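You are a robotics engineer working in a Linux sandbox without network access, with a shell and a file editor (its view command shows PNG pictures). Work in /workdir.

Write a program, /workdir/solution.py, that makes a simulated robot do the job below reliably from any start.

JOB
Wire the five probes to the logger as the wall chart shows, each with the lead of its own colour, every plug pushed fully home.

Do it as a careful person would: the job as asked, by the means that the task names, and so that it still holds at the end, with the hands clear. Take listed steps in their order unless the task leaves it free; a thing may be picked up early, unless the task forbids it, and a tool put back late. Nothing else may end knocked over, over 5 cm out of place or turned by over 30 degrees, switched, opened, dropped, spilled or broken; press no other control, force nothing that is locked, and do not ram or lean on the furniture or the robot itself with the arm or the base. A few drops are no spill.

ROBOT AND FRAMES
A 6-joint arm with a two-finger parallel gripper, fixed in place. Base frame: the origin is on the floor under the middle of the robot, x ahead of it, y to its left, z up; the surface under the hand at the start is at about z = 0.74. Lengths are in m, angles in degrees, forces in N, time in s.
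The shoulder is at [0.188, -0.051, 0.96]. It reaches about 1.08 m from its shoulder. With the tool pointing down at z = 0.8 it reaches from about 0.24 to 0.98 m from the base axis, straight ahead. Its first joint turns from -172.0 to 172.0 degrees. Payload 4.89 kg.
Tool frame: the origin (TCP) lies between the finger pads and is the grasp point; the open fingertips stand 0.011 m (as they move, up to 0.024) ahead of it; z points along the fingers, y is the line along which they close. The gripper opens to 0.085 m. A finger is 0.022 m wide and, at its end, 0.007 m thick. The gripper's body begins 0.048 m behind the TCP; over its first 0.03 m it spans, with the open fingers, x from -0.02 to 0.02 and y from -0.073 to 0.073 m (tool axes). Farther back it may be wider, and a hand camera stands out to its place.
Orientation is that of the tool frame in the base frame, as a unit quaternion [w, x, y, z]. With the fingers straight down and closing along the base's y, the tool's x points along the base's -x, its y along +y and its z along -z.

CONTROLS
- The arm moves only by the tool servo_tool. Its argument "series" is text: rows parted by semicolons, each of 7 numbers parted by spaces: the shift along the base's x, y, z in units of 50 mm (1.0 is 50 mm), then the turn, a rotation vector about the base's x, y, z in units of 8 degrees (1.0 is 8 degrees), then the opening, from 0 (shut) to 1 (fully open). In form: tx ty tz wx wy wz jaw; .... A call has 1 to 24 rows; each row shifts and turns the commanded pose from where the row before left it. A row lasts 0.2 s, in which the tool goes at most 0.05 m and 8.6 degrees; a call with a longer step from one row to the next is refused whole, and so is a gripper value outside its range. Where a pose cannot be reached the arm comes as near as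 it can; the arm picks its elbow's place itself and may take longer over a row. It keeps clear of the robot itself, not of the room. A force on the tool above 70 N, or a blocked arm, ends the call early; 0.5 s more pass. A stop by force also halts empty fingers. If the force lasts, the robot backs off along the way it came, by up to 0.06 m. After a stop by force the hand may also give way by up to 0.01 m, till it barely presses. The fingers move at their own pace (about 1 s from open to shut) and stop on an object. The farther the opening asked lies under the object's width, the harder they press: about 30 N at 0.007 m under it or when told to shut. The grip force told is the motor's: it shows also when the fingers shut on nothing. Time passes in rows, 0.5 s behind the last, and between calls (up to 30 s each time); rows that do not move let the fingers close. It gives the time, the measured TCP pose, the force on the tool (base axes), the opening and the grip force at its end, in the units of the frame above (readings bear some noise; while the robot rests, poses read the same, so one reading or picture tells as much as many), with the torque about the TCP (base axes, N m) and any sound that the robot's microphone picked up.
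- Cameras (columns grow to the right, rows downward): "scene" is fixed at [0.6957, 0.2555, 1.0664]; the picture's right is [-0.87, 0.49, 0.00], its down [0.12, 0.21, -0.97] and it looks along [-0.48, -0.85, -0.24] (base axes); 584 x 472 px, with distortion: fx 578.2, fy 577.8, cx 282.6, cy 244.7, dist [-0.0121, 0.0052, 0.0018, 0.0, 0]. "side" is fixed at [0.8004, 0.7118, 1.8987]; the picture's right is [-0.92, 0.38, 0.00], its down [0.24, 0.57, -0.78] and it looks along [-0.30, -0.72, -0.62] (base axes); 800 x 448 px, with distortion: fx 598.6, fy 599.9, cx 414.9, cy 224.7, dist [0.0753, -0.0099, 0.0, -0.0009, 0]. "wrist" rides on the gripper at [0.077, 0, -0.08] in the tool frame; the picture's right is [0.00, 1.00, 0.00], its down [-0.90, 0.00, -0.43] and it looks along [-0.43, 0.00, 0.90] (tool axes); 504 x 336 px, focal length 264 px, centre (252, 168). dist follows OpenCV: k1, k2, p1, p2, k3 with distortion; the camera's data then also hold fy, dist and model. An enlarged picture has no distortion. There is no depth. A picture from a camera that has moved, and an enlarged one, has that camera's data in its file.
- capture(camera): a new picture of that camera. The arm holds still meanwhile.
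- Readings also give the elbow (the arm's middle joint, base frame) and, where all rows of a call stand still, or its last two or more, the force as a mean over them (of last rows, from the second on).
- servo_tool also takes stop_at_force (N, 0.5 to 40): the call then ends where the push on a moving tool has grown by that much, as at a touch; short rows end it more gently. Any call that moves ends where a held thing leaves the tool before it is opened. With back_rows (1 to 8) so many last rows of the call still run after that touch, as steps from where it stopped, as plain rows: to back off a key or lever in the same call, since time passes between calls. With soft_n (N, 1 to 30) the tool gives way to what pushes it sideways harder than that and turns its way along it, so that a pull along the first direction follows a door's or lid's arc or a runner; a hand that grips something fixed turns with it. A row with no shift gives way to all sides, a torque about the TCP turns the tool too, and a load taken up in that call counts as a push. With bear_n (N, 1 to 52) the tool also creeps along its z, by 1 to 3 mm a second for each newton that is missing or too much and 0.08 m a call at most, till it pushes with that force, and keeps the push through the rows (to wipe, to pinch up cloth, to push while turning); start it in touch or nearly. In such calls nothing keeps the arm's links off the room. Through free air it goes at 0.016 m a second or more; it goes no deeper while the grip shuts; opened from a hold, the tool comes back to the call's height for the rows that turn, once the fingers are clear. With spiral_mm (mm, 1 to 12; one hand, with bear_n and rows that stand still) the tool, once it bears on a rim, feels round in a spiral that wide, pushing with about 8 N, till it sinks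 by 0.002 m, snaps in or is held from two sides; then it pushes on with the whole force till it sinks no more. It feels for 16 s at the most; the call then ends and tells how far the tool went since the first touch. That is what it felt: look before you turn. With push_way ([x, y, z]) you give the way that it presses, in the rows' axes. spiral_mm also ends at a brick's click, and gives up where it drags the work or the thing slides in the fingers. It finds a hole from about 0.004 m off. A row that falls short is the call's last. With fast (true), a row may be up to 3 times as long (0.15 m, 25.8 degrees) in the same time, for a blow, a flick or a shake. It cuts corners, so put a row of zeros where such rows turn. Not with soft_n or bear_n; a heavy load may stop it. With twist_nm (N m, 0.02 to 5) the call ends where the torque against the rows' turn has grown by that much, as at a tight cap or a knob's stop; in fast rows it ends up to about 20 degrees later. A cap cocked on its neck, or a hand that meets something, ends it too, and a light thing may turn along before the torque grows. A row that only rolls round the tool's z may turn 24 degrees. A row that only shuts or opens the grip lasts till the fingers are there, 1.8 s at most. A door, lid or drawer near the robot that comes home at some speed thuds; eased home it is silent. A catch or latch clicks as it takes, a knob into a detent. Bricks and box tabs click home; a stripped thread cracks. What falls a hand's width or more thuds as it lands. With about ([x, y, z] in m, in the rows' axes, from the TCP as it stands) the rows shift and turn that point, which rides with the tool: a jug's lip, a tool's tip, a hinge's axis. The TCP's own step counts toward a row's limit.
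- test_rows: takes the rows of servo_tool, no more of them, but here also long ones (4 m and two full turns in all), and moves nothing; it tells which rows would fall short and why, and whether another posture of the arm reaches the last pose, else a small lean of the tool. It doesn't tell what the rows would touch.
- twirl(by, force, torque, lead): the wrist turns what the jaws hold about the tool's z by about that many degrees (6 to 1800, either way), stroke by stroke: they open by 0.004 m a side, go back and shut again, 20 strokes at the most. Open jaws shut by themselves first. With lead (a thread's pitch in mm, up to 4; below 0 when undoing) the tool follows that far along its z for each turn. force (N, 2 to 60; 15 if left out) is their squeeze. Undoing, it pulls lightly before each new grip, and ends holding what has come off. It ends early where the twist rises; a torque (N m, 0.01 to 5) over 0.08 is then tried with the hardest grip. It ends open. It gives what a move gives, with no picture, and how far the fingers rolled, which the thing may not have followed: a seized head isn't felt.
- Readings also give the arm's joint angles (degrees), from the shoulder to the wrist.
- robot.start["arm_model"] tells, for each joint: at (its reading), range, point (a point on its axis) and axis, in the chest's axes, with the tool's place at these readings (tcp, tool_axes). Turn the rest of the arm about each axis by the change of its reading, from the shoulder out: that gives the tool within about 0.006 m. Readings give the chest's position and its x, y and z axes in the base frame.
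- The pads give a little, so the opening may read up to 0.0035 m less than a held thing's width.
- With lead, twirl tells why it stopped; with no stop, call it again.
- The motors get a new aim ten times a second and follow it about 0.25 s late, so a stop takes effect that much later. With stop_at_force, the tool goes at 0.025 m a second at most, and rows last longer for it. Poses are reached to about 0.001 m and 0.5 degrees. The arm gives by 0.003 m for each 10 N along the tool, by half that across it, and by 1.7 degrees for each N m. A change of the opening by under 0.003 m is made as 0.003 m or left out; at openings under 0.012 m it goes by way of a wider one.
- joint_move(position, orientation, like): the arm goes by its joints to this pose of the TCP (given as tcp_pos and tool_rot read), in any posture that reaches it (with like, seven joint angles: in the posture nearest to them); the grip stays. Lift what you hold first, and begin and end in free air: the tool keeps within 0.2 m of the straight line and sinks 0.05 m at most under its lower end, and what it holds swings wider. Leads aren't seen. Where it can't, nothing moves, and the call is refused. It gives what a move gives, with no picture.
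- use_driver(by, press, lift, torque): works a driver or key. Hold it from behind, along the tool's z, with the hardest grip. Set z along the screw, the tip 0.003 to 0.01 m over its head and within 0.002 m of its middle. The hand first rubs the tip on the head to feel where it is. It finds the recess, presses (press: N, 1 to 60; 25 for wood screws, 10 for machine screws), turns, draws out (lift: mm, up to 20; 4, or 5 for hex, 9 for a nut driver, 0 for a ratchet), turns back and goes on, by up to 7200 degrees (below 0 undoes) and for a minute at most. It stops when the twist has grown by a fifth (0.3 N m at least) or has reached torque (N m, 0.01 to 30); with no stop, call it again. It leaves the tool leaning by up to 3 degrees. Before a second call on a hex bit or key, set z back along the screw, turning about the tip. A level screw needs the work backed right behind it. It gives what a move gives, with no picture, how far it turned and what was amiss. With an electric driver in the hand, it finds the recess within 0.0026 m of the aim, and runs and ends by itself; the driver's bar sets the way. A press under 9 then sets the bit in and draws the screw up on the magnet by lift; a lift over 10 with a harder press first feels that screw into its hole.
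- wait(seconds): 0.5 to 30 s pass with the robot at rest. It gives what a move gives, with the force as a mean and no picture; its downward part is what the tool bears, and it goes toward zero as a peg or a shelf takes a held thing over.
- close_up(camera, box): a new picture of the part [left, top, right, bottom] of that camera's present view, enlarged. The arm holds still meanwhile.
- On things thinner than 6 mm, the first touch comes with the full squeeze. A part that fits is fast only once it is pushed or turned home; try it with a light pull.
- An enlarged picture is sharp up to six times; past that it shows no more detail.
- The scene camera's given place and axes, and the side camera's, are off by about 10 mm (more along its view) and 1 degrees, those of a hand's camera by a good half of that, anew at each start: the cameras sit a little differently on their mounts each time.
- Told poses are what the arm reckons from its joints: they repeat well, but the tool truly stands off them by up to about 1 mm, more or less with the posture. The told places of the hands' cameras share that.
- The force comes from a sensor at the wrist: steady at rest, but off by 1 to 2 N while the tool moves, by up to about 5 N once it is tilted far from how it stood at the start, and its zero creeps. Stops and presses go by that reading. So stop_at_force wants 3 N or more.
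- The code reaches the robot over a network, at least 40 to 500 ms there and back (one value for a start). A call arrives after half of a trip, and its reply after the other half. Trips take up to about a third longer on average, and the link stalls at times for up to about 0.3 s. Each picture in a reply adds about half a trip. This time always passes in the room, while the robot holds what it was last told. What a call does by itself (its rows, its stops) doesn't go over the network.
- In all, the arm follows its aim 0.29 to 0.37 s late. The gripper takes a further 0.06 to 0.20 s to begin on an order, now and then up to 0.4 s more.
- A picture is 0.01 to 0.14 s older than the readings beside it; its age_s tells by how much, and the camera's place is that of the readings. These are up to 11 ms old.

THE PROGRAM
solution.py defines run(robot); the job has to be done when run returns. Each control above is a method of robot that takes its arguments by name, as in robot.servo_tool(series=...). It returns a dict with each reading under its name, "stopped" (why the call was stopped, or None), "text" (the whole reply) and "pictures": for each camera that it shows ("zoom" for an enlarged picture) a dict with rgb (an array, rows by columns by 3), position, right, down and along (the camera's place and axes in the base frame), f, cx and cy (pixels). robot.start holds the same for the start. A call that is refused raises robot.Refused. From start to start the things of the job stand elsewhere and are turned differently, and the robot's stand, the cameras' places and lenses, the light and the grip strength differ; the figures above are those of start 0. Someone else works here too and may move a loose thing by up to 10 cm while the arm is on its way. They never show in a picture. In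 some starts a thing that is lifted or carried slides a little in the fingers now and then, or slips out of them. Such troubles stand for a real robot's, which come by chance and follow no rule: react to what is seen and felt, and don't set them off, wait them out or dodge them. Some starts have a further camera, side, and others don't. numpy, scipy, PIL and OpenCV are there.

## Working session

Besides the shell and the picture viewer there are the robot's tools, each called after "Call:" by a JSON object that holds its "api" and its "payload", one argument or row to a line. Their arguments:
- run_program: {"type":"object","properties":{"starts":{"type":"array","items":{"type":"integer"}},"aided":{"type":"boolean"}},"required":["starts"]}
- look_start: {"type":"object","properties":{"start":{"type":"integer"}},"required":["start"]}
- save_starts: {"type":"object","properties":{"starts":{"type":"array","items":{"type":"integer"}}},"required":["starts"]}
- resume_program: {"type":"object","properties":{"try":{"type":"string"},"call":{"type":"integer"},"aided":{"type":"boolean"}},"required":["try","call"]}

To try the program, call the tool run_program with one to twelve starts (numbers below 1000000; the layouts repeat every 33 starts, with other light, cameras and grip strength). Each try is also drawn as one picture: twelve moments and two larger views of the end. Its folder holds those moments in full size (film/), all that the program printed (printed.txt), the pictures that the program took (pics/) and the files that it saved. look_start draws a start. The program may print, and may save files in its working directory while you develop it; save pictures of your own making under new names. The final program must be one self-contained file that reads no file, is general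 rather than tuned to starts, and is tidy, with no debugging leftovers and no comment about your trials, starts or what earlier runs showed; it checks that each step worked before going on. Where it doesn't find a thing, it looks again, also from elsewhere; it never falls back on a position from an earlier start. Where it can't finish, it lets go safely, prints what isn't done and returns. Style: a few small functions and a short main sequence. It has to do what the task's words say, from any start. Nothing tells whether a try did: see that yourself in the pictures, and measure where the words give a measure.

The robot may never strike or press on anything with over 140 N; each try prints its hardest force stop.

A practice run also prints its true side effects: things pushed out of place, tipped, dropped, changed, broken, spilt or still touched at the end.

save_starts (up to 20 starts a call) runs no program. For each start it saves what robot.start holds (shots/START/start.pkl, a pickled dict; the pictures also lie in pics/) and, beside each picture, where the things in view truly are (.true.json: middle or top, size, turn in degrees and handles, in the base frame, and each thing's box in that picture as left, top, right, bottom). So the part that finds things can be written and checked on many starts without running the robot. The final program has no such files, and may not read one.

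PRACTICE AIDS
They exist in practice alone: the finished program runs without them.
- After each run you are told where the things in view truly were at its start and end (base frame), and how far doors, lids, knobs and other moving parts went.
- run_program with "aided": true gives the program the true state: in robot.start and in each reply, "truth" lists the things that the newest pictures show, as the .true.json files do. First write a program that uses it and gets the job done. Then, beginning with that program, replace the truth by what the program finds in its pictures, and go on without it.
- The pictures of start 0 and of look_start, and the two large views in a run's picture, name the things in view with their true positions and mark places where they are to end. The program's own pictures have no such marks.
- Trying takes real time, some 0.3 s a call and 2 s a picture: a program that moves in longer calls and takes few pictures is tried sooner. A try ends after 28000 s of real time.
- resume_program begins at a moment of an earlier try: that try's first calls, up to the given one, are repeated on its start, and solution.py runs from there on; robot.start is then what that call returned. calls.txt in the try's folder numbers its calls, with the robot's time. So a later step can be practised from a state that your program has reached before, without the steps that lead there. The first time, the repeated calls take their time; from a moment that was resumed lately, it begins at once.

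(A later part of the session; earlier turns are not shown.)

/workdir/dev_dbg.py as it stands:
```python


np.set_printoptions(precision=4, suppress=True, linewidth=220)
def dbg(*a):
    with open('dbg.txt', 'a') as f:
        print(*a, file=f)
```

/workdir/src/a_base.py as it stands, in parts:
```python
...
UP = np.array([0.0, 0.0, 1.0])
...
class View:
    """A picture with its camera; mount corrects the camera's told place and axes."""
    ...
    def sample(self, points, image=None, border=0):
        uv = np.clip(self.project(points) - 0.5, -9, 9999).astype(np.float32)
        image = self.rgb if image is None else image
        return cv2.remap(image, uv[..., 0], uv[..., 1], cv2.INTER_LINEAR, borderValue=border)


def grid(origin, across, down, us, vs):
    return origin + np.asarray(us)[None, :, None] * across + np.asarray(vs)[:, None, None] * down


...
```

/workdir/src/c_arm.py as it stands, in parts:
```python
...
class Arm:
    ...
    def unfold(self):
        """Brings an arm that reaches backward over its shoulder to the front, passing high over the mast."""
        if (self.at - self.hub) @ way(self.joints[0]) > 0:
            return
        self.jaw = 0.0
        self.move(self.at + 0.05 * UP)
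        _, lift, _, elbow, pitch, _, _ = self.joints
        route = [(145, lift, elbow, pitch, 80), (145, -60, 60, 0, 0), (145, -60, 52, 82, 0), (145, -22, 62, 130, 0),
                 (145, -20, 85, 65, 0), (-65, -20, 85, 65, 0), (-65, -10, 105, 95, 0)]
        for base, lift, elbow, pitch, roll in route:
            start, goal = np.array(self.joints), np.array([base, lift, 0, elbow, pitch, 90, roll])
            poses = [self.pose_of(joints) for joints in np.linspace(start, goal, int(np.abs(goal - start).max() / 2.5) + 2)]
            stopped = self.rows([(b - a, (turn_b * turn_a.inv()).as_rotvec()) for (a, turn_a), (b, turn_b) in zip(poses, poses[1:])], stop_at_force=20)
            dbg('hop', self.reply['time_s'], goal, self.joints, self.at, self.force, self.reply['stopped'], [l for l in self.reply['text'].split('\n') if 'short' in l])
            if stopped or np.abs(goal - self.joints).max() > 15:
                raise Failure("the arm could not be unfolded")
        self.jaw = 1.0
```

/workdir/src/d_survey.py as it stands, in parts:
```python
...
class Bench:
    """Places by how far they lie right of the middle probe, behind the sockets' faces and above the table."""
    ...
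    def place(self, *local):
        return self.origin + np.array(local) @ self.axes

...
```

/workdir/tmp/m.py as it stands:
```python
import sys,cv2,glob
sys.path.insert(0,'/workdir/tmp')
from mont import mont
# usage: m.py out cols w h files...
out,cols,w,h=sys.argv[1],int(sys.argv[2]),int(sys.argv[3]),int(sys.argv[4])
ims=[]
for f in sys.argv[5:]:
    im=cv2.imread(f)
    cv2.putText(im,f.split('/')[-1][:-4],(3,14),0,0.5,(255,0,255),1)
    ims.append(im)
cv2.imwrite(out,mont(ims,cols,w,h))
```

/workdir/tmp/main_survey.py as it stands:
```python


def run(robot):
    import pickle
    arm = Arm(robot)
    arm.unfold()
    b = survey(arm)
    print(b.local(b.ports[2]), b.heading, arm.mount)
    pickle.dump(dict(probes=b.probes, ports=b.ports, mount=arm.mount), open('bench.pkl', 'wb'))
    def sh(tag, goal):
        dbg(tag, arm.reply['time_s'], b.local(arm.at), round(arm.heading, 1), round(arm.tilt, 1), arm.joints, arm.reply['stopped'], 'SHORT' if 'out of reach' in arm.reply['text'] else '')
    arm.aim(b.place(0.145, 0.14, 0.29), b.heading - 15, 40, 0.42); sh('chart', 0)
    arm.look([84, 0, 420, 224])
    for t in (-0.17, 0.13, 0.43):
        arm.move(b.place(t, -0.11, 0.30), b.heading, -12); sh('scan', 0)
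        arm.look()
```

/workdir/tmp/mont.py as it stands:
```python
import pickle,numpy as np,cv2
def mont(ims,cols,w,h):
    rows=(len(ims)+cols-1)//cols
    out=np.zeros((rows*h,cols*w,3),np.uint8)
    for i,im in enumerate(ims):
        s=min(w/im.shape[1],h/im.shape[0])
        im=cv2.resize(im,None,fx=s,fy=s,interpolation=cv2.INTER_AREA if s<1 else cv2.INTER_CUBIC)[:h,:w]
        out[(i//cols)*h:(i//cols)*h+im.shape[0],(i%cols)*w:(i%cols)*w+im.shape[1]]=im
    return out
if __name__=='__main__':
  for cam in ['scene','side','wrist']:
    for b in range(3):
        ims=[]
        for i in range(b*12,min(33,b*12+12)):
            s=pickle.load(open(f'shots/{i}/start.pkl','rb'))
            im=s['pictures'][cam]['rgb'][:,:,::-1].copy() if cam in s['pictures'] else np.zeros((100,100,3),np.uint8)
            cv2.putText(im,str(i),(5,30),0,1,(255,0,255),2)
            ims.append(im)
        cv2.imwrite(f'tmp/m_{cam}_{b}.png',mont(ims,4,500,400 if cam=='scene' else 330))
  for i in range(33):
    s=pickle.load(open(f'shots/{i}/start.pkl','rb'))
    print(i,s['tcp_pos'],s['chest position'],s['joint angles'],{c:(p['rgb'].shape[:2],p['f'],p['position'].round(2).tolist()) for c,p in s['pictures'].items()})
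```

Call:
{"api": "run_program", "payload": {
  "starts": [30,0,1,3,4,5,6,7,8,9,10,14],
  "aided": true
}}

```text
start 30: the program crashed; ended at 112 s after 14 calls; force stops 0; side effects: none; picture: runs/015_start30/film.png
truly, at the start (base frame, m): red lead middle [0.171, -0.546, 0.743]; red plug middle [0.043, -0.655, 0.746], turned 169.0 degrees; red plug middle [0.056, -0.587, 0.746], turned 35.0 degrees; yellow lead middle [0.178, -0.574, 0.744]; yellow plug middle [0.185, -0.413, 0.746], turned 120.0 degrees; yellow plug middle [0.195, -0.452, 0.747], turned -89.0 degrees; blue lead middle [0.56, -0.252, 0.743]; blue plug middle [0.419, -0.163, 0.746], turned 142.0 degrees; blue plug middle [0.479, -0.16, 0.746], turned 114.0 degrees; green lead middle [0.016, -0.798, 0.743]; green plug middle [-0.118, -0.699, 0.746], turned 154.0 degrees; green plug middle [-0.057, -0.7, 0.746], turned 119.0 degrees; white lead middle [0.331, -0.533, 0.743]; white plug middle [0.397, -0.391, 0.746], turned 97.0 degrees; white plug middle [0.424, -0.445, 0.746], turned 52.0 degrees
truly, at the end (base frame, m): red lead middle [0.171, -0.546, 0.743]; red plug middle [0.043, -0.655, 0.746], turned 169.0 degrees; red plug middle [0.056, -0.587, 0.746], turned 35.0 degrees; yellow lead middle [0.178, -0.574, 0.744]; yellow plug middle [0.185, -0.413, 0.746], turned 120.0 degrees; yellow plug middle [0.195, -0.452, 0.747], turned -89.0 degrees; blue lead middle [0.56, -0.252, 0.743]; blue plug middle [0.419, -0.163, 0.746], turned 142.0 degrees; blue plug middle [0.479, -0.16, 0.746], turned 114.0 degrees; green lead middle [0.016, -0.798, 0.743]; green plug middle [-0.118, -0.699, 0.746], turned 154.0 degrees; green plug middle [-0.057, -0.7, 0.746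], turned 119.0 degrees; white lead middle [0.331, -0.533, 0.743]; white plug middle [0.397, -0.391, 0.746], turned 97.0 degrees; white plug middle [0.424, -0.445, 0.746], turned 52.0 degrees
Traceback (most recent call last):
  File "solution.py", line 336, in run
    arm.unfold()
    ~~~~~~~~~~^^
  File "solution.py", line 205, in unfold
    raise Failure("the arm could not be unfolded")
<run_path>.Failure: the arm could not be unfolded

start 0: the program ran to its end; ended at 33 s after 27 calls; force stops 0; side effects: none; picture: runs/015_start0/film.png
truly, at the start (base frame, m): red lead middle [0.206, -0.447, 0.744]; red plug middle [0.167, -0.609, 0.746], turned 84.0 degrees; red plug middle [0.145, -0.553, 0.747], turned 70.0 degrees; yellow lead middle [0.154, -0.464, 0.751]; yellow plug middle [0.205, -0.329, 0.746], turned -56.0 degrees; yellow plug middle [0.231, -0.384, 0.746], turned -39.0 degrees; blue lead middle [0.545, -0.254, 0.743]; blue plug middle [0.378, -0.243, 0.746], turned 171.0 degrees; blue plug middle [0.429, -0.211, 0.746], turned 143.0 degrees; green lead middle [0.065, -0.732, 0.743]; green plug middle [-0.032, -0.601, 0.746], turned 139.0 degrees; green plug middle [0.027, -0.611, 0.746], turned 109.0 degrees; white lead middle [0.286, -0.439, 0.744]; white plug middle [0.422, -0.348, 0.746], turned 87.0 degrees; white plug middle [0.407, -0.4, 0.746], turned 99.0 degrees; clipboard middle [-0.141, -0.877, 0.749], turned -131.0 degrees
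truly, at the end (base frame, m): red lead middle [0.206, -0.447, 0.744]; red plug middle [0.167, -0.609, 0.746], turned 84.0 degrees; red plug middle [0.145, -0.553, 0.747], turned 70.0 degrees; yellow lead middle [0.154, -0.464, 0.751]; yellow plug middle [0.205, -0.329, 0.746], turned -56.0 degrees; yellow plug middle [0.231, -0.384, 0.746], turned -39.0 degrees; blue lead middle [0.545, -0.254, 0.743]; blue plug middle [0.378, -0.243, 0.746], turned 171.0 degrees; blue plug middle [0.429, -0.211, 0.746], turned 143.0 degrees; green lead middle [0.065, -0.732, 0.743]; green plug middle [-0.032, -0.601, 0.746], turned 139.0 degrees; green plug middle [0.027, -0.611, 0.746], turned 109.0 degrees; white lead middle [0.286, -0.439, 0.744]; white plug middle [0.422, -0.348, 0.746], turned 87.0 degrees; white plug middle [0.407, -0.4, 0.746], turned 99.0 degrees; clipboard middle [-0.141, -0.877, 0.749], turned -131.0 degrees
[ 0.29   -0.0006  0.0335] -44.882572713293484 [-0.0002 -0.0009 -0.0126  0.002   0.0176  0.0038]

start 1: the program ran to its end; ended at 35 s after 27 calls; force stops 0; side effects: none; picture: runs/015_start1/film.png
truly, at the start (base frame, m): red lead middle [0.262, -0.751, 0.744]; red plug middle [0.142, -0.867, 0.746], turned 84.0 degrees; red plug middle [0.162, -0.81, 0.746], turned 29.0 degrees; yellow lead middle [0.224, -0.67, 0.743]; yellow plug middle [0.242, -0.505, 0.746], turned 57.0 degrees; yellow plug middle [0.271, -0.557, 0.746], turned 89.0 degrees; blue lead middle [0.591, -0.477, 0.743]; blue plug middle [0.467, -0.365, 0.746], turned 132.0 degrees; blue plug middle [0.527, -0.372, 0.746], turned 105.0 degrees; green lead middle [0.11, -0.894, 0.743]; green plug middle [-0.025, -0.805, 0.746], turned 158.0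 degrees; green plug middle [0.034, -0.793, 0.746], turned 133.0 degrees; white lead middle [0.345, -0.61, 0.743]; white plug middle [0.445, -0.508, 0.746], turned 124.0 degrees; white plug middle [0.462, -0.565, 0.746], turned 83.0 degrees
truly, at the end (base frame, m): red lead middle [0.262, -0.751, 0.744]; red plug middle [0.142, -0.867, 0.746], turned 84.0 degrees; red plug middle [0.162, -0.81, 0.746], turned 29.0 degrees; yellow lead middle [0.224, -0.67, 0.743]; yellow plug middle [0.242, -0.505, 0.746], turned 57.0 degrees; yellow plug middle [0.271, -0.557, 0.746], turned 89.0 degrees; blue lead middle [0.591, -0.477, 0.743]; blue plug middle [0.467, -0.365, 0.746], turned 132.0 degrees; blue plug middle [0.527, -0.372, 0.746], turned 105.0 degrees; green lead middle [0.11, -0.894, 0.743]; green plug middle [-0.025, -0.805, 0.746], turned 158.0 degrees; green plug middle [0.034, -0.793, 0.746], turned 133.0 degrees; white lead middle [0.345, -0.61, 0.743]; white plug middle [0.445, -0.508, 0.746], turned 124.0 degrees; white plug middle [0.462, -0.565, 0.746], turned 83.0 degrees; clipboard middle [-0.106, -1.054, 0.749], turned -131.0 degrees
[0.29   0.0013 0.0335] -45.272623766587515 [-0.0022 -0.0037  0.0088 -0.0108 -0.0057  0.0101]

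start 3: the program ran to its end; ended at 33 s after 27 calls; force stops 0; side effects: none; picture: runs/015_start3/film.png
truly, at the start (base frame, m): red lead middle [0.255, -0.628, 0.743]; red plug middle [0.232, -0.794, 0.746], turned -112.0 degrees; red plug middle [0.204, -0.74, 0.746], turned -101.0 degrees; yellow lead middle [0.319, -0.6, 0.743]; yellow plug middle [0.349, -0.436, 0.746], turned 53.0 degrees; yellow plug middle [0.374, -0.491, 0.746], turned 93.0 degrees; blue lead middle [0.629, -0.347, 0.743]; blue plug middle [0.486, -0.261, 0.746], turned 138.0 degrees; blue plug middle [0.545, -0.275, 0.746], turned 87.0 degrees; green lead middle [0.186, -0.897, 0.743]; green plug middle [0.062, -0.785, 0.746], turned 133.0 degrees; green plug middle [0.117, -0.808, 0.746], turned 78.0 degrees; white lead middle [0.457, -0.49, 0.743]; white plug middle [0.538, -0.344, 0.746], turned 71.0 degrees; white plug middle [0.545, -0.404, 0.746], turned 37.0 degrees
truly, at the end (base frame, m): red lead middle [0.255, -0.628, 0.743]; red plug middle [0.232, -0.794, 0.746], turned -112.0 degrees; red plug middle [0.204, -0.74, 0.746], turned -101.0 degrees; yellow lead middle [0.319, -0.6, 0.743]; yellow plug middle [0.349, -0.436, 0.746], turned 53.0 degrees; yellow plug middle [0.374, -0.491, 0.746], turned 93.0 degrees; blue lead middle [0.629, -0.347, 0.743]; blue plug middle [0.486, -0.261, 0.746], turned 138.0 degrees; blue plug middle [0.545, -0.275, 0.746], turned 87.0 degrees; green lead middle [0.186, -0.897, 0.743]; green plug middle [0.062, -0.785, 0.746], turned 133.0 degrees; green plug middle [0.117, -0.808, 0.746], turned 78.0 degrees; white lead middle [0.457, -0.49, 0.743]; white plug middle [0.538, -0.344, 0.746], turned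 71.0 degrees; white plug middle [0.545, -0.404, 0.746], turned 37.0 degrees; clipboard middle [0.0, -0.948, 0.749], turned -131.0 degrees
[0.2897 0.0002 0.0334] -45.1106839939971 [-0.0013 -0.0057  0.0049 -0.0139  0.0043 -0.0103]

start 4: the program ran to its end; ended at 39 s after 27 calls; force stops 0; side effects: none; picture: runs/015_start4/film.png
truly, at the start (base frame, m): red lead middle [0.151, -0.657, 0.744]; red plug middle [0.027, -0.768, 0.746], turned -56.0 degrees; red plug middle [0.04, -0.708, 0.746], turned 24.0 degrees; yellow lead middle [0.164, -0.616, 0.745]; yellow plug middle [0.183, -0.448, 0.747], turned -108.0 degrees; yellow plug middle [0.21, -0.506, 0.747], turned -99.0 degrees; blue lead middle [0.443, -0.366, 0.743]; blue plug middle [0.318, -0.254, 0.746], turned 128.0 degrees; blue plug middle [0.376, -0.272, 0.746], turned 100.0 degrees; green lead middle [-0.055, -0.853, 0.743]; green plug middle [-0.145, -0.713, 0.746], turned 133.0 degrees; green plug middle [-0.09, -0.735, 0.746], turned 99.0 degrees; white lead middle [0.206, -0.511, 0.743]; white plug middle [0.323, -0.391, 0.746], turned 85.0 degrees; white plug middle [0.312, -0.451, 0.746], turned 126.0 degrees
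truly, at the end (base frame, m): red lead middle [0.151, -0.657, 0.744]; red plug middle [0.027, -0.768, 0.746], turned -56.0 degrees; red plug middle [0.04, -0.708, 0.746], turned 24.0 degrees; yellow lead middle [0.164, -0.616, 0.745]; yellow plug middle [0.183, -0.448, 0.747], turned -108.0 degrees; yellow plug middle [0.21, -0.506, 0.747], turned -99.0 degrees; blue lead middle [0.443, -0.366, 0.743]; blue plug middle [0.318, -0.254, 0.746], turned 128.0 degrees; blue plug middle [0.376, -0.272, 0.746], turned 100.0 degrees; green lead middle [-0.055, -0.853, 0.743]; green plug middle [-0.145, -0.713, 0.746], turned 133.0 degrees; green plug middle [-0.09, -0.735, 0.746], turned 99.0 degrees; white lead middle [0.206, -0.511, 0.743]; white plug middle [0.323, -0.391, 0.746], turned 85.0 degrees; white plug middle [0.312, -0.451, 0.746], turned 126.0 degrees; clipboard middle [-0.212, -1.018, 0.749], turned -131.0 degrees
[ 0.2899 -0.0008  0.0338] -44.849097451041615 [-0.0054 -0.0065 -0.0035 -0.0063  0.0014  0.0027]

start 5: the program ran to its end; ended at 36 s after 27 calls; force stops 0; side effects: none; picture: runs/015_start5/film.png
truly, at the start (base frame, m): red lead middle [0.166, -0.735, 0.743]; red plug middle [0.059, -0.863, 0.746], turned -159.0 degrees; red plug middle [0.064, -0.803, 0.746], turned -132.0 degrees; yellow lead middle [0.009, -0.642, 0.743]; yellow plug middle [0.114, -0.511, 0.746], turned 25.0 degrees; yellow plug middle [0.11, -0.572, 0.746], turned 64.0 degrees; blue lead middle [0.485, -0.417, 0.743]; blue plug middle [0.322, -0.378, 0.746], turned 161.0 degrees; blue plug middle [0.378, -0.356, 0.746], turned 133.0 degrees; green lead middle [0.031, -0.89, 0.743]; green plug middle [-0.047, -0.761, 0.746], turned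 160.0 degrees; green plug middle [0.014, -0.763, 0.746], turned 92.0 degrees; white lead middle [0.363, -0.576, 0.743]; white plug middle [0.424, -0.434, 0.746], turned 104.0 degrees; white plug middle [0.454, -0.486, 0.746], turned 51.0 degrees
truly, at the end (base frame, m): red lead middle [0.166, -0.735, 0.743]; red plug middle [0.059, -0.863, 0.746], turned -159.0 degrees; red plug middle [0.064, -0.803, 0.746], turned -132.0 degrees; yellow lead middle [0.009, -0.642, 0.743]; yellow plug middle [0.114, -0.511, 0.746], turned 25.0 degrees; yellow plug middle [0.11, -0.572, 0.746], turned 64.0 degrees; blue lead middle [0.485, -0.417, 0.743]; blue plug middle [0.322, -0.378, 0.746], turned 161.0 degrees; blue plug middle [0.378, -0.356, 0.746], turned 133.0 degrees; green lead middle [0.031, -0.89, 0.743]; green plug middle [-0.047, -0.761, 0.746], turned 160.0 degrees; green plug middle [0.014, -0.763, 0.746], turned 92.0 degrees; white lead middle [0.363, -0.576, 0.743]; white plug middle [0.424, -0.434, 0.746], turned 104.0 degrees; white plug middle [0.454, -0.486, 0.746], turned 51.0 degrees; clipboard middle [-0.177, -1.054, 0.749], turned -131.0 degrees
[0.2901 0.0006 0.0336] -45.097694562542756 [ 0.0076 -0.0012 -0.0012 -0.0041  0.0074  0.001 ]

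start 6: the program ran to its end; ended at 36 s after 27 calls; force stops 0; side effects: none; picture: runs/015_start6/film.png
truly, at the start (base frame, m): red lead middle [0.269, -0.6, 0.744]; red plug middle [0.163, -0.72, 0.746], turned 110.0 degrees; red plug middle [0.161, -0.67, 0.746], turned 148.0 degrees; yellow lead middle [0.091, -0.463, 0.741]; yellow plug middle [0.25, -0.414, 0.746], turned -74.0 degrees; yellow plug middle [0.213, -0.462, 0.746], turned -65.0 degrees; blue lead middle [0.587, -0.356, 0.743]; blue plug middle [0.449, -0.262, 0.746], turned 140.0 degrees; blue plug middle [0.509, -0.261, 0.746], turned 113.0 degrees; green lead middle [0.148, -0.798, 0.743]; green plug middle [0.008, -0.736, 0.746], turned -164.0 degrees; green plug middle [0.06, -0.706, 0.746], turned 144.0 degrees; white lead middle [0.382, -0.494, 0.743]; white plug middle [0.524, -0.408, 0.746], turned -12.0 degrees; white plug middle [0.502, -0.463, 0.746], turned -101.0 degrees; clipboard middle [-0.071, -0.948, 0.749], turned -131.0 degrees
truly, at the end (base frame, m): red lead middle [0.269, -0.6, 0.744]; red plug middle [0.163, -0.72, 0.746], turned 110.0 degrees; red plug middle [0.161, -0.67, 0.746], turned 148.0 degrees; yellow lead middle [0.091, -0.463, 0.741]; yellow plug middle [0.25, -0.414, 0.746], turned -74.0 degrees; yellow plug middle [0.213, -0.462, 0.746], turned -65.0 degrees; blue lead middle [0.587, -0.356, 0.743]; blue plug middle [0.449, -0.262, 0.746], turned 140.0 degrees; blue plug middle [0.509, -0.261, 0.746], turned 113.0 degrees; green lead middle [0.148, -0.798, 0.743]; green plug middle [0.008, -0.736, 0.746], turned -164.0 degrees; green plug middle [0.06, -0.706, 0.746], turned 144.0 degrees; white lead middle [0.382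, -0.494, 0.743]; white plug middle [0.524, -0.408, 0.746], turned -12.0 degrees; white plug middle [0.502, -0.463, 0.746], turned -101.0 degrees; clipboard middle [-0.071, -0.948, 0.749], turned -131.0 degrees
[0.2901 0.0007 0.0331] -45.117569000969155 [0.0001 0.0017 0.0059 0.0097 0.0015 0.0117]

start 7: the program ran to its end; ended at 34 s after 27 calls; force stops 0; side effects: none; picture: runs/015_start7/film.png
truly, at the start (base frame, m): red lead middle [0.425, -0.426, 0.743]; red plug middle [0.495, -0.578, 0.746], turned -80.0 degrees; red plug middle [0.443, -0.548, 0.746], turned -69.0 degrees; yellow lead middle [0.311, -0.432, 0.743]; yellow plug middle [0.32, -0.265, 0.746], turned 61.0 degrees; yellow plug middle [0.352, -0.316, 0.746], turned 100.0 degrees; blue lead middle [0.545, 0.013, 0.743]; blue plug middle [0.383, -0.024, 0.746], turned -173.0 degrees; blue plug middle [0.423, 0.021, 0.746], turned 160.0 degrees; green lead middle [0.553, -0.651, 0.743]; green plug middle [0.403, -0.713, 0.746], turned -145.0 degrees; green plug middle [0.427, -0.657, 0.746], turned -175.0 degrees; white lead middle [0.543, -0.23, 0.743]; white plug middle [0.531, -0.064, 0.746], turned 105.0 degrees; white plug middle [0.569, -0.11, 0.746], turned 70.0 degrees
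truly, at the end (base frame, m): red lead middle [0.425, -0.426, 0.743]; red plug middle [0.495, -0.578, 0.746], turned -80.0 degrees; red plug middle [0.443, -0.548, 0.746], turned -69.0 degrees; yellow lead middle [0.311, -0.432, 0.743]; yellow plug middle [0.32, -0.265, 0.746], turned 61.0 degrees; yellow plug middle [0.352, -0.316, 0.746], turned 100.0 degrees; blue lead middle [0.545, 0.013, 0.743]; blue plug middle [0.383, -0.024, 0.746], turned -173.0 degrees; blue plug middle [0.423, 0.021, 0.746], turned 160.0 degrees; green lead middle [0.553, -0.651, 0.743]; green plug middle [0.403, -0.713, 0.746], turned -145.0 degrees; green plug middle [0.427, -0.657, 0.746], turned -175.0 degrees; white lead middle [0.543, -0.23, 0.743]; white plug middle [0.531, -0.064, 0.746], turned 105.0 degrees; white plug middle [0.569, -0.11, 0.746], turned 70.0 degrees; clipboard middle [0.52, -0.87, 0.749], turned -86.0 degrees
[0.2897 0.0003 0.0344] -0.08297629823630359 [-0.0024 -0.0002  0.0095  0.0042 -0.0086  0.0039]

start 8: the program ran to its end; ended at 30 s after 27 calls; force stops 0; side effects: none; picture: runs/015_start8/film.png
truly, at the start (base frame, m): red lead middle [0.184, -0.652, 0.743]; red plug middle [0.086, -0.788, 0.746], turned -141.0 degrees; red plug middle [0.087, -0.728, 0.746], turned -128.0 degrees; yellow lead middle [0.056, -0.455, 0.742]; yellow plug middle [0.207, -0.386, 0.746], turned -43.0 degrees; yellow plug middle [0.177, -0.438, 0.746], turned -50.0 degrees; blue lead middle [0.479, -0.35, 0.743]; blue plug middle [0.33, -0.273, 0.746], turned 145.0 degrees; blue plug middle [0.39, -0.278, 0.746], turned 115.0 degrees; green lead middle [-0.051, -0.83, 0.743]; green plug middle [-0.155, -0.698, 0.746], turned 125.0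 degrees; green plug middle [-0.101, -0.726, 0.746], turned 83.0 degrees; white lead middle [0.302, -0.459, 0.743]; white plug middle [0.42, -0.349, 0.746], turned 30.0 degrees; white plug middle [0.384, -0.397, 0.746], turned -37.0 degrees
truly, at the end (base frame, m): red lead middle [0.184, -0.652, 0.743]; red plug middle [0.086, -0.788, 0.746], turned -141.0 degrees; red plug middle [0.087, -0.728, 0.746], turned -128.0 degrees; yellow lead middle [0.056, -0.455, 0.742]; yellow plug middle [0.207, -0.386, 0.746], turned -43.0 degrees; yellow plug middle [0.177, -0.438, 0.746], turned -50.0 degrees; blue lead middle [0.479, -0.35, 0.743]; blue plug middle [0.33, -0.273, 0.746], turned 145.0 degrees; blue plug middle [0.39, -0.278, 0.746], turned 115.0 degrees; green lead middle [-0.051, -0.83, 0.743]; green plug middle [-0.155, -0.698, 0.746], turned 125.0 degrees; green plug middle [-0.101, -0.726, 0.746], turned 83.0 degrees; white lead middle [0.302, -0.459, 0.743]; white plug middle [0.42, -0.349, 0.746], turned 30.0 degrees; white plug middle [0.384, -0.397, 0.746], turned -37.0 degrees; clipboard middle [-0.177, -0.983, 0.749], turned -131.0 degrees
[ 0.2901 -0.0004  0.0336] -45.030522137038986 [-0.0044  0.0022 -0.0085 -0.0001 -0.0061  0.0004]

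start 9: the program ran to its end; ended at 36 s after 27 calls; force stops 0; side effects: none; picture: runs/015_start9/film.png
truly, at the start (base frame, m): red lead middle [0.114, -0.643, 0.743]; red plug middle [0.012, -0.777, 0.746], turned -135.0 degrees; red plug middle [0.025, -0.719, 0.746], turned -145.0 degrees; yellow lead middle [0.039, -0.56, 0.743]; yellow plug middle [0.066, -0.396, 0.746], turned 54.0 degrees; yellow plug middle [0.092, -0.45, 0.746], turned 94.0 degrees; blue lead middle [0.428, -0.27, 0.743]; blue plug middle [0.27, -0.216, 0.746], turned 156.0 degrees; blue plug middle [0.328, -0.199, 0.746], turned 128.0 degrees; green lead middle [0.043, -0.881, 0.743]; green plug middle [-0.077, -0.837, 0.746], turned -15.0 degrees; green plug middle [-0.02, -0.858, 0.746], turned 9.0 degrees; white lead middle [0.254, -0.537, 0.743]; white plug middle [0.354, -0.404, 0.746], turned 64.0 degrees; white plug middle [0.352, -0.464, 0.746], turned 29.0 degrees
truly, at the end (base frame, m): red lead middle [0.114, -0.643, 0.743]; red plug middle [0.012, -0.777, 0.746], turned -135.0 degrees; red plug middle [0.025, -0.719, 0.746], turned -145.0 degrees; yellow lead middle [0.039, -0.56, 0.743]; yellow plug middle [0.066, -0.396, 0.746], turned 54.0 degrees; yellow plug middle [0.092, -0.45, 0.746], turned 94.0 degrees; blue lead middle [0.428, -0.27, 0.743]; blue plug middle [0.27, -0.216, 0.746], turned 156.0 degrees; blue plug middle [0.328, -0.199, 0.746], turned 128.0 degrees; green lead middle [0.043, -0.881, 0.743]; green plug middle [-0.077, -0.837, 0.746], turned -15.0 degrees; green plug middle [-0.02, -0.858, 0.746], turned 9.0 degrees; white lead middle [0.254, -0.537, 0.743]; white plug middle [0.354, -0.404, 0.746], turned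 64.0 degrees; white plug middle [0.352, -0.464, 0.746], turned 29.0 degrees; clipboard middle [-0.212, -0.948, 0.749], turned -131.0 degrees
[ 0.2898 -0.0008  0.0343] -44.85064134767967 [-0.0072 -0.0027 -0.0089  0.0021 -0.0135  0.0088]

start 10: the program ran to its end; ended at 31 s after 27 calls; force stops 0; side effects: none; picture: runs/015_start10/film.png
truly, at the start (base frame, m): red lead middle [0.264, -0.59, 0.743]; red plug middle [0.16, -0.72, 0.746], turned -143.0 degrees; red plug middle [0.163, -0.66, 0.746], turned -131.0 degrees; yellow lead middle [0.085, -0.54, 0.743]; yellow plug middle [0.208, -0.427, 0.746], turned 15.0 degrees; yellow plug middle [0.195, -0.486, 0.746], turned 56.0 degrees; blue lead middle [0.527, -0.312, 0.743]; blue plug middle [0.465, -0.157, 0.746], turned 106.0 degrees; blue plug middle [0.516, -0.189, 0.746], turned 78.0 degrees; green lead middle [0.004, -0.806, 0.743]; green plug middle [-0.082, -0.662, 0.746], turned 117.0 degrees; green plug middle [-0.033, -0.697, 0.746], turned 73.0 degrees; white lead middle [0.385, -0.44, 0.744]; white plug middle [0.42, -0.28, 0.746], turned 172.0 degrees; white plug middle [0.451, -0.331, 0.746], turned 133.0 degrees
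truly, at the end (base frame, m): red lead middle [0.264, -0.59, 0.743]; red plug middle [0.16, -0.72, 0.746], turned -143.0 degrees; red plug middle [0.163, -0.66, 0.746], turned -131.0 degrees; yellow lead middle [0.085, -0.54, 0.743]; yellow plug middle [0.208, -0.427, 0.746], turned 15.0 degrees; yellow plug middle [0.195, -0.486, 0.746], turned 56.0 degrees; blue lead middle [0.527, -0.312, 0.743]; blue plug middle [0.465, -0.157, 0.746], turned 106.0 degrees; blue plug middle [0.516, -0.189, 0.746], turned 78.0 degrees; green lead middle [0.004, -0.806, 0.743]; green plug middle [-0.082, -0.662, 0.746], turned 117.0 degrees; green plug middle [-0.033, -0.697, 0.746], turned 73.0 degrees; white lead middle [0.385, -0.44, 0.744]; white plug middle [0.42, -0.28, 0.746], turned 172.0 degrees; white plug middle [0.451, -0.331, 0.746], turned 133.0 degrees; clipboard middle [-0.141, -0.948, 0.749], turned -131.0 degrees
[ 0.29   -0.0006  0.0329] -44.893178168834424 [ 0.0034  0.0046  0.0037 -0.0033  0.0042  0.0012]

start 14: the program ran to its end; ended at 35 s after 27 calls; force stops 0; side effects: none; picture: runs/015_start14/film.png
truly, at the start (base frame, m): red lead middle [0.177, -0.597, 0.743]; red plug middle [0.147, -0.761, 0.746], turned -115.0 degrees; red plug middle [0.122, -0.706, 0.746], turned -104.0 degrees; yellow lead middle [0.264, -0.609, 0.743]; yellow plug middle [0.351, -0.467, 0.746], turned 32.0 degrees; yellow plug middle [0.355, -0.527, 0.746], turned 72.0 degrees; blue lead middle [0.596, -0.377, 0.743]; blue plug middle [0.479, -0.258, 0.746], turned 129.0 degrees; blue plug middle [0.538, -0.269, 0.746], turned 101.0 degrees; green lead middle [0.123, -0.859, 0.743]; green plug middle [-0.003, -0.75, 0.746], turned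 149.0 degrees; green plug middle [0.057, -0.756, 0.746], turned 115.0 degrees; white lead middle [0.402, -0.609, 0.743]; white plug middle [0.471, -0.474, 0.746], turned 104.0 degrees; white plug middle [0.501, -0.526, 0.746], turned 5.0 degrees
truly, at the end (base frame, m): red lead middle [0.177, -0.597, 0.743]; red plug middle [0.147, -0.761, 0.746], turned -115.0 degrees; red plug middle [0.122, -0.706, 0.746], turned -104.0 degrees; yellow lead middle [0.264, -0.609, 0.743]; yellow plug middle [0.351, -0.467, 0.746], turned 32.0 degrees; yellow plug middle [0.355, -0.527, 0.746], turned 72.0 degrees; blue lead middle [0.596, -0.377, 0.743]; blue plug middle [0.479, -0.258, 0.746], turned 129.0 degrees; blue plug middle [0.538, -0.269, 0.746], turned 101.0 degrees; green lead middle [0.123, -0.859, 0.743]; green plug middle [-0.003, -0.75, 0.746], turned 149.0 degrees; green plug middle [0.057, -0.756, 0.746], turned 115.0 degrees; white lead middle [0.402, -0.609, 0.743]; white plug middle [0.471, -0.474, 0.746], turned 104.0 degrees; white plug middle [0.501, -0.526, 0.746], turned 5.0 degrees; clipboard middle [-0.071, -1.018, 0.749], turned -131.0 degrees
[ 0.29   -0.0001  0.0336] -44.934827046087406 [-0.0049 -0.0013 -0.003   0.0023  0.0091  0.0062]
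```

```bash
cd /workdir && cat runs/015_start30/dbg.txt | cut -c1-200; for d in runs/015*; do echo $d $(grep -c row $d/dbg.txt) $(grep probes $d/dbg.txt | awk '{print $NF}') $(grep adjust $d/dbg.txt | tail -1 | awk '{print $2, $(NF-1), $NF}') $(grep -c SHORT $d/dbg.txt); done
```

```text
hop 21.7 [145.  -82.    0.   71.6 -10.4  90.   80. ] [145.2, -82.0, 0.0, 71.7, -10.3, 89.9, 80.2] [ 0.304  -0.3339  1.1629] [-0.4 -0.1  0.5] None []
hop 31.4 [145 -60   0  60   0  90   0] [145.1, -59.9, 0.0, 59.9, 0.0, 89.8, 0.3] [ 0.2026 -0.2637  1.323 ] [0.2 0.1 0.4] None []
hop 48.7 [145 -60   0  52  82  90   0] [144.8, -59.9, 0.0, 51.7, 81.6, 90.1, 0.0] [ 0.1314 -0.2137  1.6606] [-0.7 -2.4 -4.7] None []
hop 71.0 [145 -22   0  62 130  90   0] [144.2, -22.2, 0.0, 62.2, 130.2, 88.9, -0.4] [-0.291   0.0825  1.7546] [-0.8 -2.2 -4. ] None []
hop 93.0 [145 -20   0  85  65  90   0] [145.1, -20.1, 0.0, 85.1, 65.2, 90.2, 0.2] [-0.2707  0.0682  1.2834] [-0.2 -0.2  0.7] None []
hop 111.9 [-65 -20   0  85  65  90   0] [99.9, -47.4, 0.0, 92.4, 45.2, 89.9, 20.6] [-0.0836  0.0409  1.283 ] [-0.8  0.7 -0.2] None ["out of reach, approached as far as the arm can: row 1 (row 1: the a
runs/015_start0 2 0.92781425 36 0.06534662142228785 0.18811557124450998 0
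runs/015_start1 2 0.9529934 36 0.10148779728290175 0.27939044287351006 0
runs/015_start10 2 0.936101 36 0.09342159655059466 0.2035253426919963 0
runs/015_start14 2 0.9242453 36 0.10612525063399166 0.3220502461561495 0
runs/015_start3 2 0.92671067 36 0.06860065969327177 0.17754546775202162 0
runs/015_start30 1 0
runs/015_start4 2 0.9436569 36 0.10689752418567043 0.24843668530196852 0
runs/015_start5 2 0.9199253 34 0.06848432487399554 0.17387644733176327 0
runs/015_start6 2 0.9445194 36 0.08443740869649421 0.17393370869722993 0
runs/015_start7 2 0.94965875 35 0.08833164503610727 0.2233438864173757 0
runs/015_start8 2 0.907762 36 0.08483132843446636 0.22350164876437062 0
runs/015_start9 2 0.9375862 36 0.09576006312219258 0.2713744609252498 0
```

```bash
cd /workdir && grep short runs/015_start30/dbg.txt | cut -c130-; python3 - <<'E'
s=open('src/c_arm.py').read()
s=s.replace("(145, -20, 85, 65, 0), (-65, -20, 85, 65, 0), (-65, -10, 105, 95, 0)]","(145, 0, 50, 50, 0), (-65, 0, 50, 50, 0), (-65, -10, 105, 95, 0)]")
open('src/c_arm.py','w').write(s)
E
cat src/*.py dev_dbg.py tmp/main_survey.py > solution.py; python3 -c "import solution"
ls runs/015_start0/pics | grep png | tr '\n' ' '
python3 tmp/m.py tmp/a.png 4 420 280 $(for d in runs/015_start{0,1,3,4,5,6,7,8,9,10,14} runs/012_start{2,18,21}; do ls $d/pics/*zoom.png | tail -1; done)
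```

```text
e ["out of reach, approached as far as the arm can: row 1 (row 1: the arm would meet the robot's body; short by 0.015 m and 2.0 degrees)"]
000_scene.png 000_side.png 000_wrist.png 004_wrist.png 006_zoom.png 008_zoom.png 011_zoom.png 013_zoom.png 015_zoom.png 018_zoom.png 020_zoom.png 022_zoom.png 025_zoom.png 027_wrist.png 029_wrist.png 032_wrist.png 
```

Call:
{"api": "run_program", "payload": {
  "starts": [30],
  "aided": true
}}

```text
start 30: the program crashed; ended at 85 s after 10 calls; force stops 0; side effects: none; picture: runs/016_start30/film.png
truly, at the start (base frame, m): red lead middle [0.171, -0.546, 0.743]; red plug middle [0.043, -0.655, 0.746], turned 169.0 degrees; red plug middle [0.056, -0.587, 0.746], turned 35.0 degrees; yellow lead middle [0.178, -0.574, 0.744]; yellow plug middle [0.185, -0.413, 0.746], turned 120.0 degrees; yellow plug middle [0.195, -0.452, 0.747], turned -89.0 degrees; blue lead middle [0.56, -0.252, 0.743]; blue plug middle [0.419, -0.163, 0.746], turned 142.0 degrees; blue plug middle [0.479, -0.16, 0.746], turned 114.0 degrees; green lead middle [0.016, -0.798, 0.743]; green plug middle [-0.118, -0.699, 0.746], turned 154.0 degrees; green plug middle [-0.057, -0.7, 0.746], turned 119.0 degrees; white lead middle [0.331, -0.533, 0.743]; white plug middle [0.397, -0.391, 0.746], turned 97.0 degrees; white plug middle [0.424, -0.445, 0.746], turned 52.0 degrees
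truly, at the end (base frame, m): red lead middle [0.171, -0.546, 0.743]; red plug middle [0.043, -0.655, 0.746], turned 169.0 degrees; red plug middle [0.056, -0.587, 0.746], turned 35.0 degrees; yellow lead middle [0.178, -0.574, 0.744]; yellow plug middle [0.185, -0.413, 0.746], turned 120.0 degrees; yellow plug middle [0.195, -0.452, 0.747], turned -89.0 degrees; blue lead middle [0.56, -0.252, 0.743]; blue plug middle [0.419, -0.163, 0.746], turned 142.0 degrees; blue plug middle [0.479, -0.16, 0.746], turned 114.0 degrees; green lead middle [0.016, -0.798, 0.743]; green plug middle [-0.118, -0.699, 0.746], turned 154.0 degrees; green plug middle [-0.057, -0.7, 0.746], turned 119.0 degrees; white lead middle [0.331, -0.533, 0.743]; white plug middle [0.397, -0.391, 0.746], turned 97.0 degrees; white plug middle [0.424, -0.445, 0.746], turned 52.0 degrees
Traceback (most recent call last):
  File "solution.py", line 336, in run
    arm.unfold()
    ~~~~~~~~~~^^
  File "solution.py", line 205, in unfold
    raise Failure("the arm could not be unfolded")
<run_path>.Failure: the arm could not be unfolded
```

View /workdir/tmp/a.png

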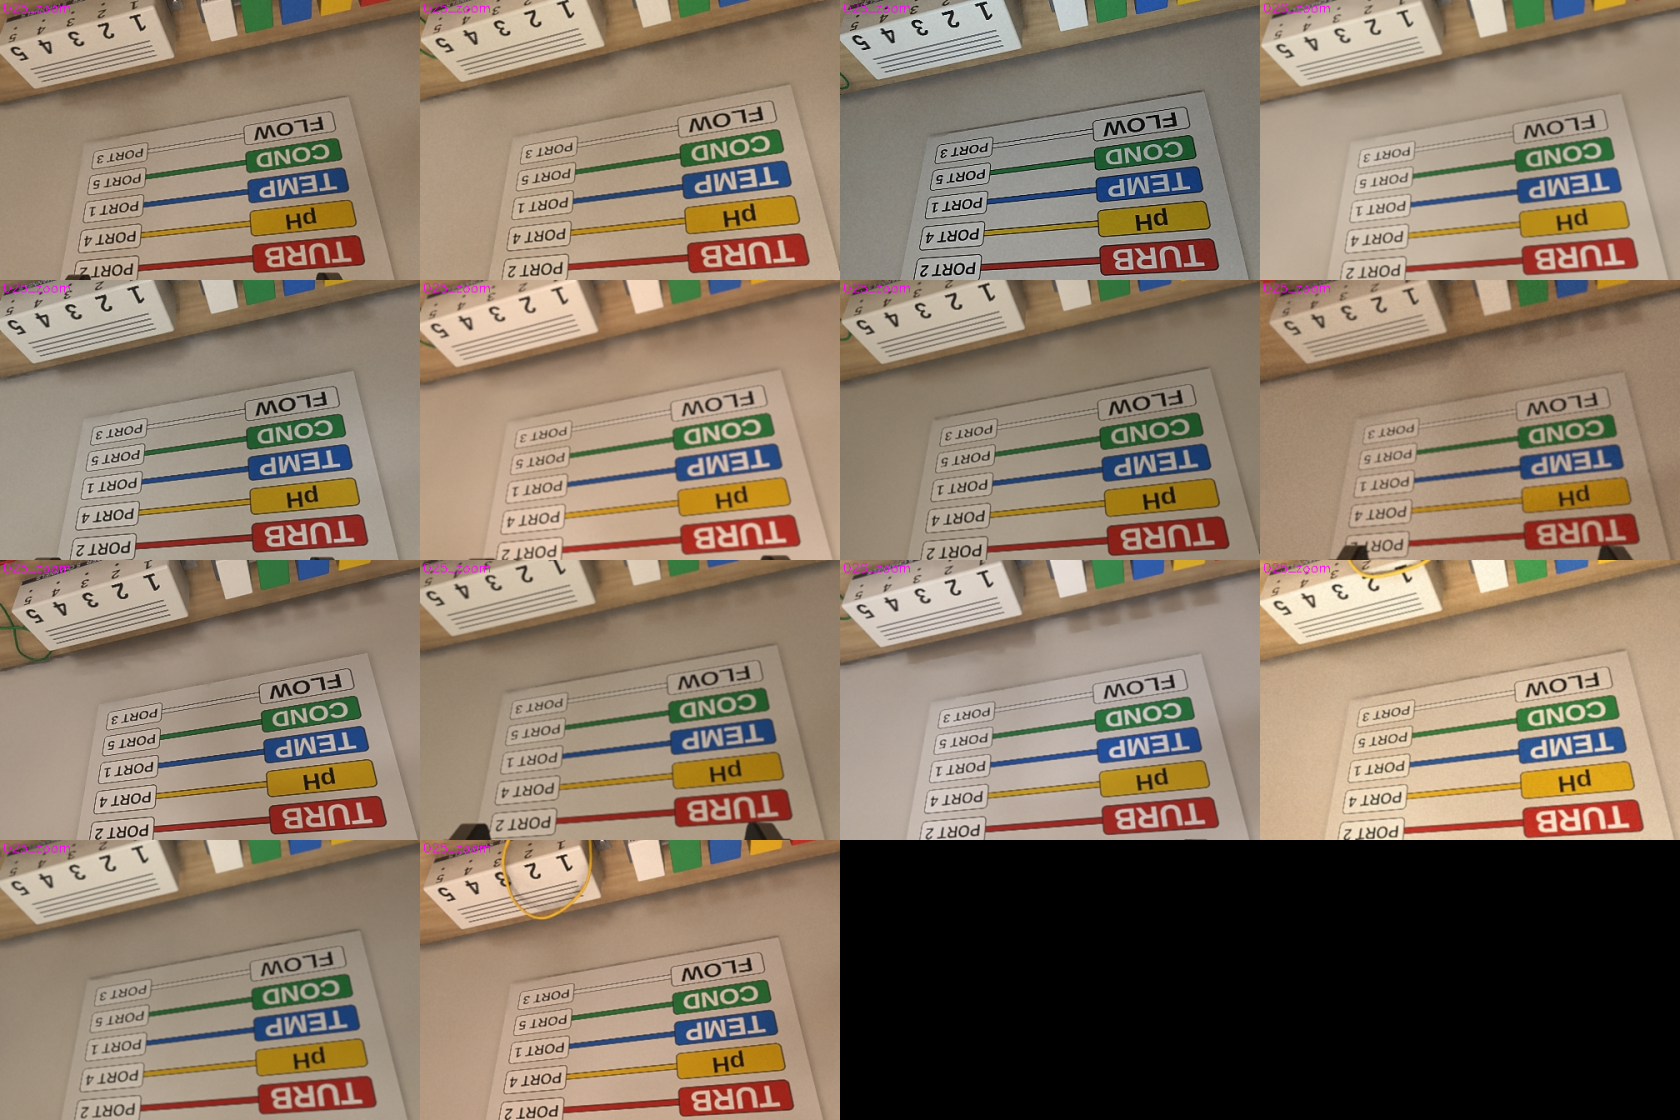

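```bash
cd /workdir && tail -2 runs/016_start30/dbg.txt; cat > tmp/lib.py <<'E'
import sys,json,glob,pickle,os,cv2,numpy as np
sys.path.insert(0,'/workdir/tmp')
from mont import mont
np.set_printoptions(precision=4,suppress=True,linewidth=220)
src=''.join(open(f).read() for f in sorted(glob.glob('/workdir/src/*.py')))
exec(src)
def dbg(*a): pass
def load(f):
    p=json.load(open(f[:-4]+'.json')); p['rgb']=cv2.imread(f)[:,:,::-1].copy(); return p
def bench_of(d):
    b=pickle.load(open(d+'/bench.pkl','rb')); return Bench(b['probes'],b['ports']),b['mount']
def pics(d,kind): return sorted(glob.glob(f'{d}/pics/*_{kind}.png'))
def save(ims,cols,name='a',w=None,h=None):
    cv2.imwrite(f'/workdir/tmp/{name}.png',mont([np.ascontiguousarray(i[:,:,::-1]) for i in ims],cols,w or ims[0].shape[1],h or ims[0].shape[0]))
SURV=[d for d in sorted(glob.glob('/workdir/runs/01[25]_*')) if os.path.exists(d+'/bench.pkl')]
E
cat > tmp/t8.py <<'E'
from lib import *
ims=[]
for d in SURV[:4]:
    b,m=bench_of(d); v=View(load(pics(d,'zoom')[-1]),m)
    ims.append(v.sample(grid(b.place(0,.14,0),b.right,UP,np.arange(-.1,.4,.001),np.arange(.5,0.1,-.001))))
save(ims,2)
ims=[]
for d in SURV[:6]:
    b,m=bench_of(d)
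    G=grid(b.place(0,0,.0065),b.right,b.ahead,np.arange(-.45,.75,.0015),np.arange(.15,-.4,-.0015))
    vs=[View(load(f),m) for f in pics(d,'wrist')[-3:]]
    o=[v.sample(G) for v in vs]; t=np.arange(-.45,.75,.0015)
    ims.append(np.where((t<-.02)[None,:,None],o[0],np.where((t<.28)[None,:,None],o[1],o[2])))
save(ims,2,'b')
E
cd tmp && python3 t8.py
```

```text
hop 71.0 [145 -22   0  62 130  90   0] [144.2, -22.2, 0.0, 62.2, 130.2, 88.9, -0.4] [-0.2912  0.0826  1.7545] [-1.  -2.4 -3.6] None []
hop 85.2 [145   0   0  50  50  90   0] [144.7, -6.7, 0.0, 54.0, 73.8, 89.6, 0.2] [-0.374   0.1412  1.4766] [-1.5 -1.   0. ] None ["out of reach, approached as far as the arm can: row 1 (row 1: the arm would meet the robot's body; short by 0.01 m and 3.0 degrees)"]
```

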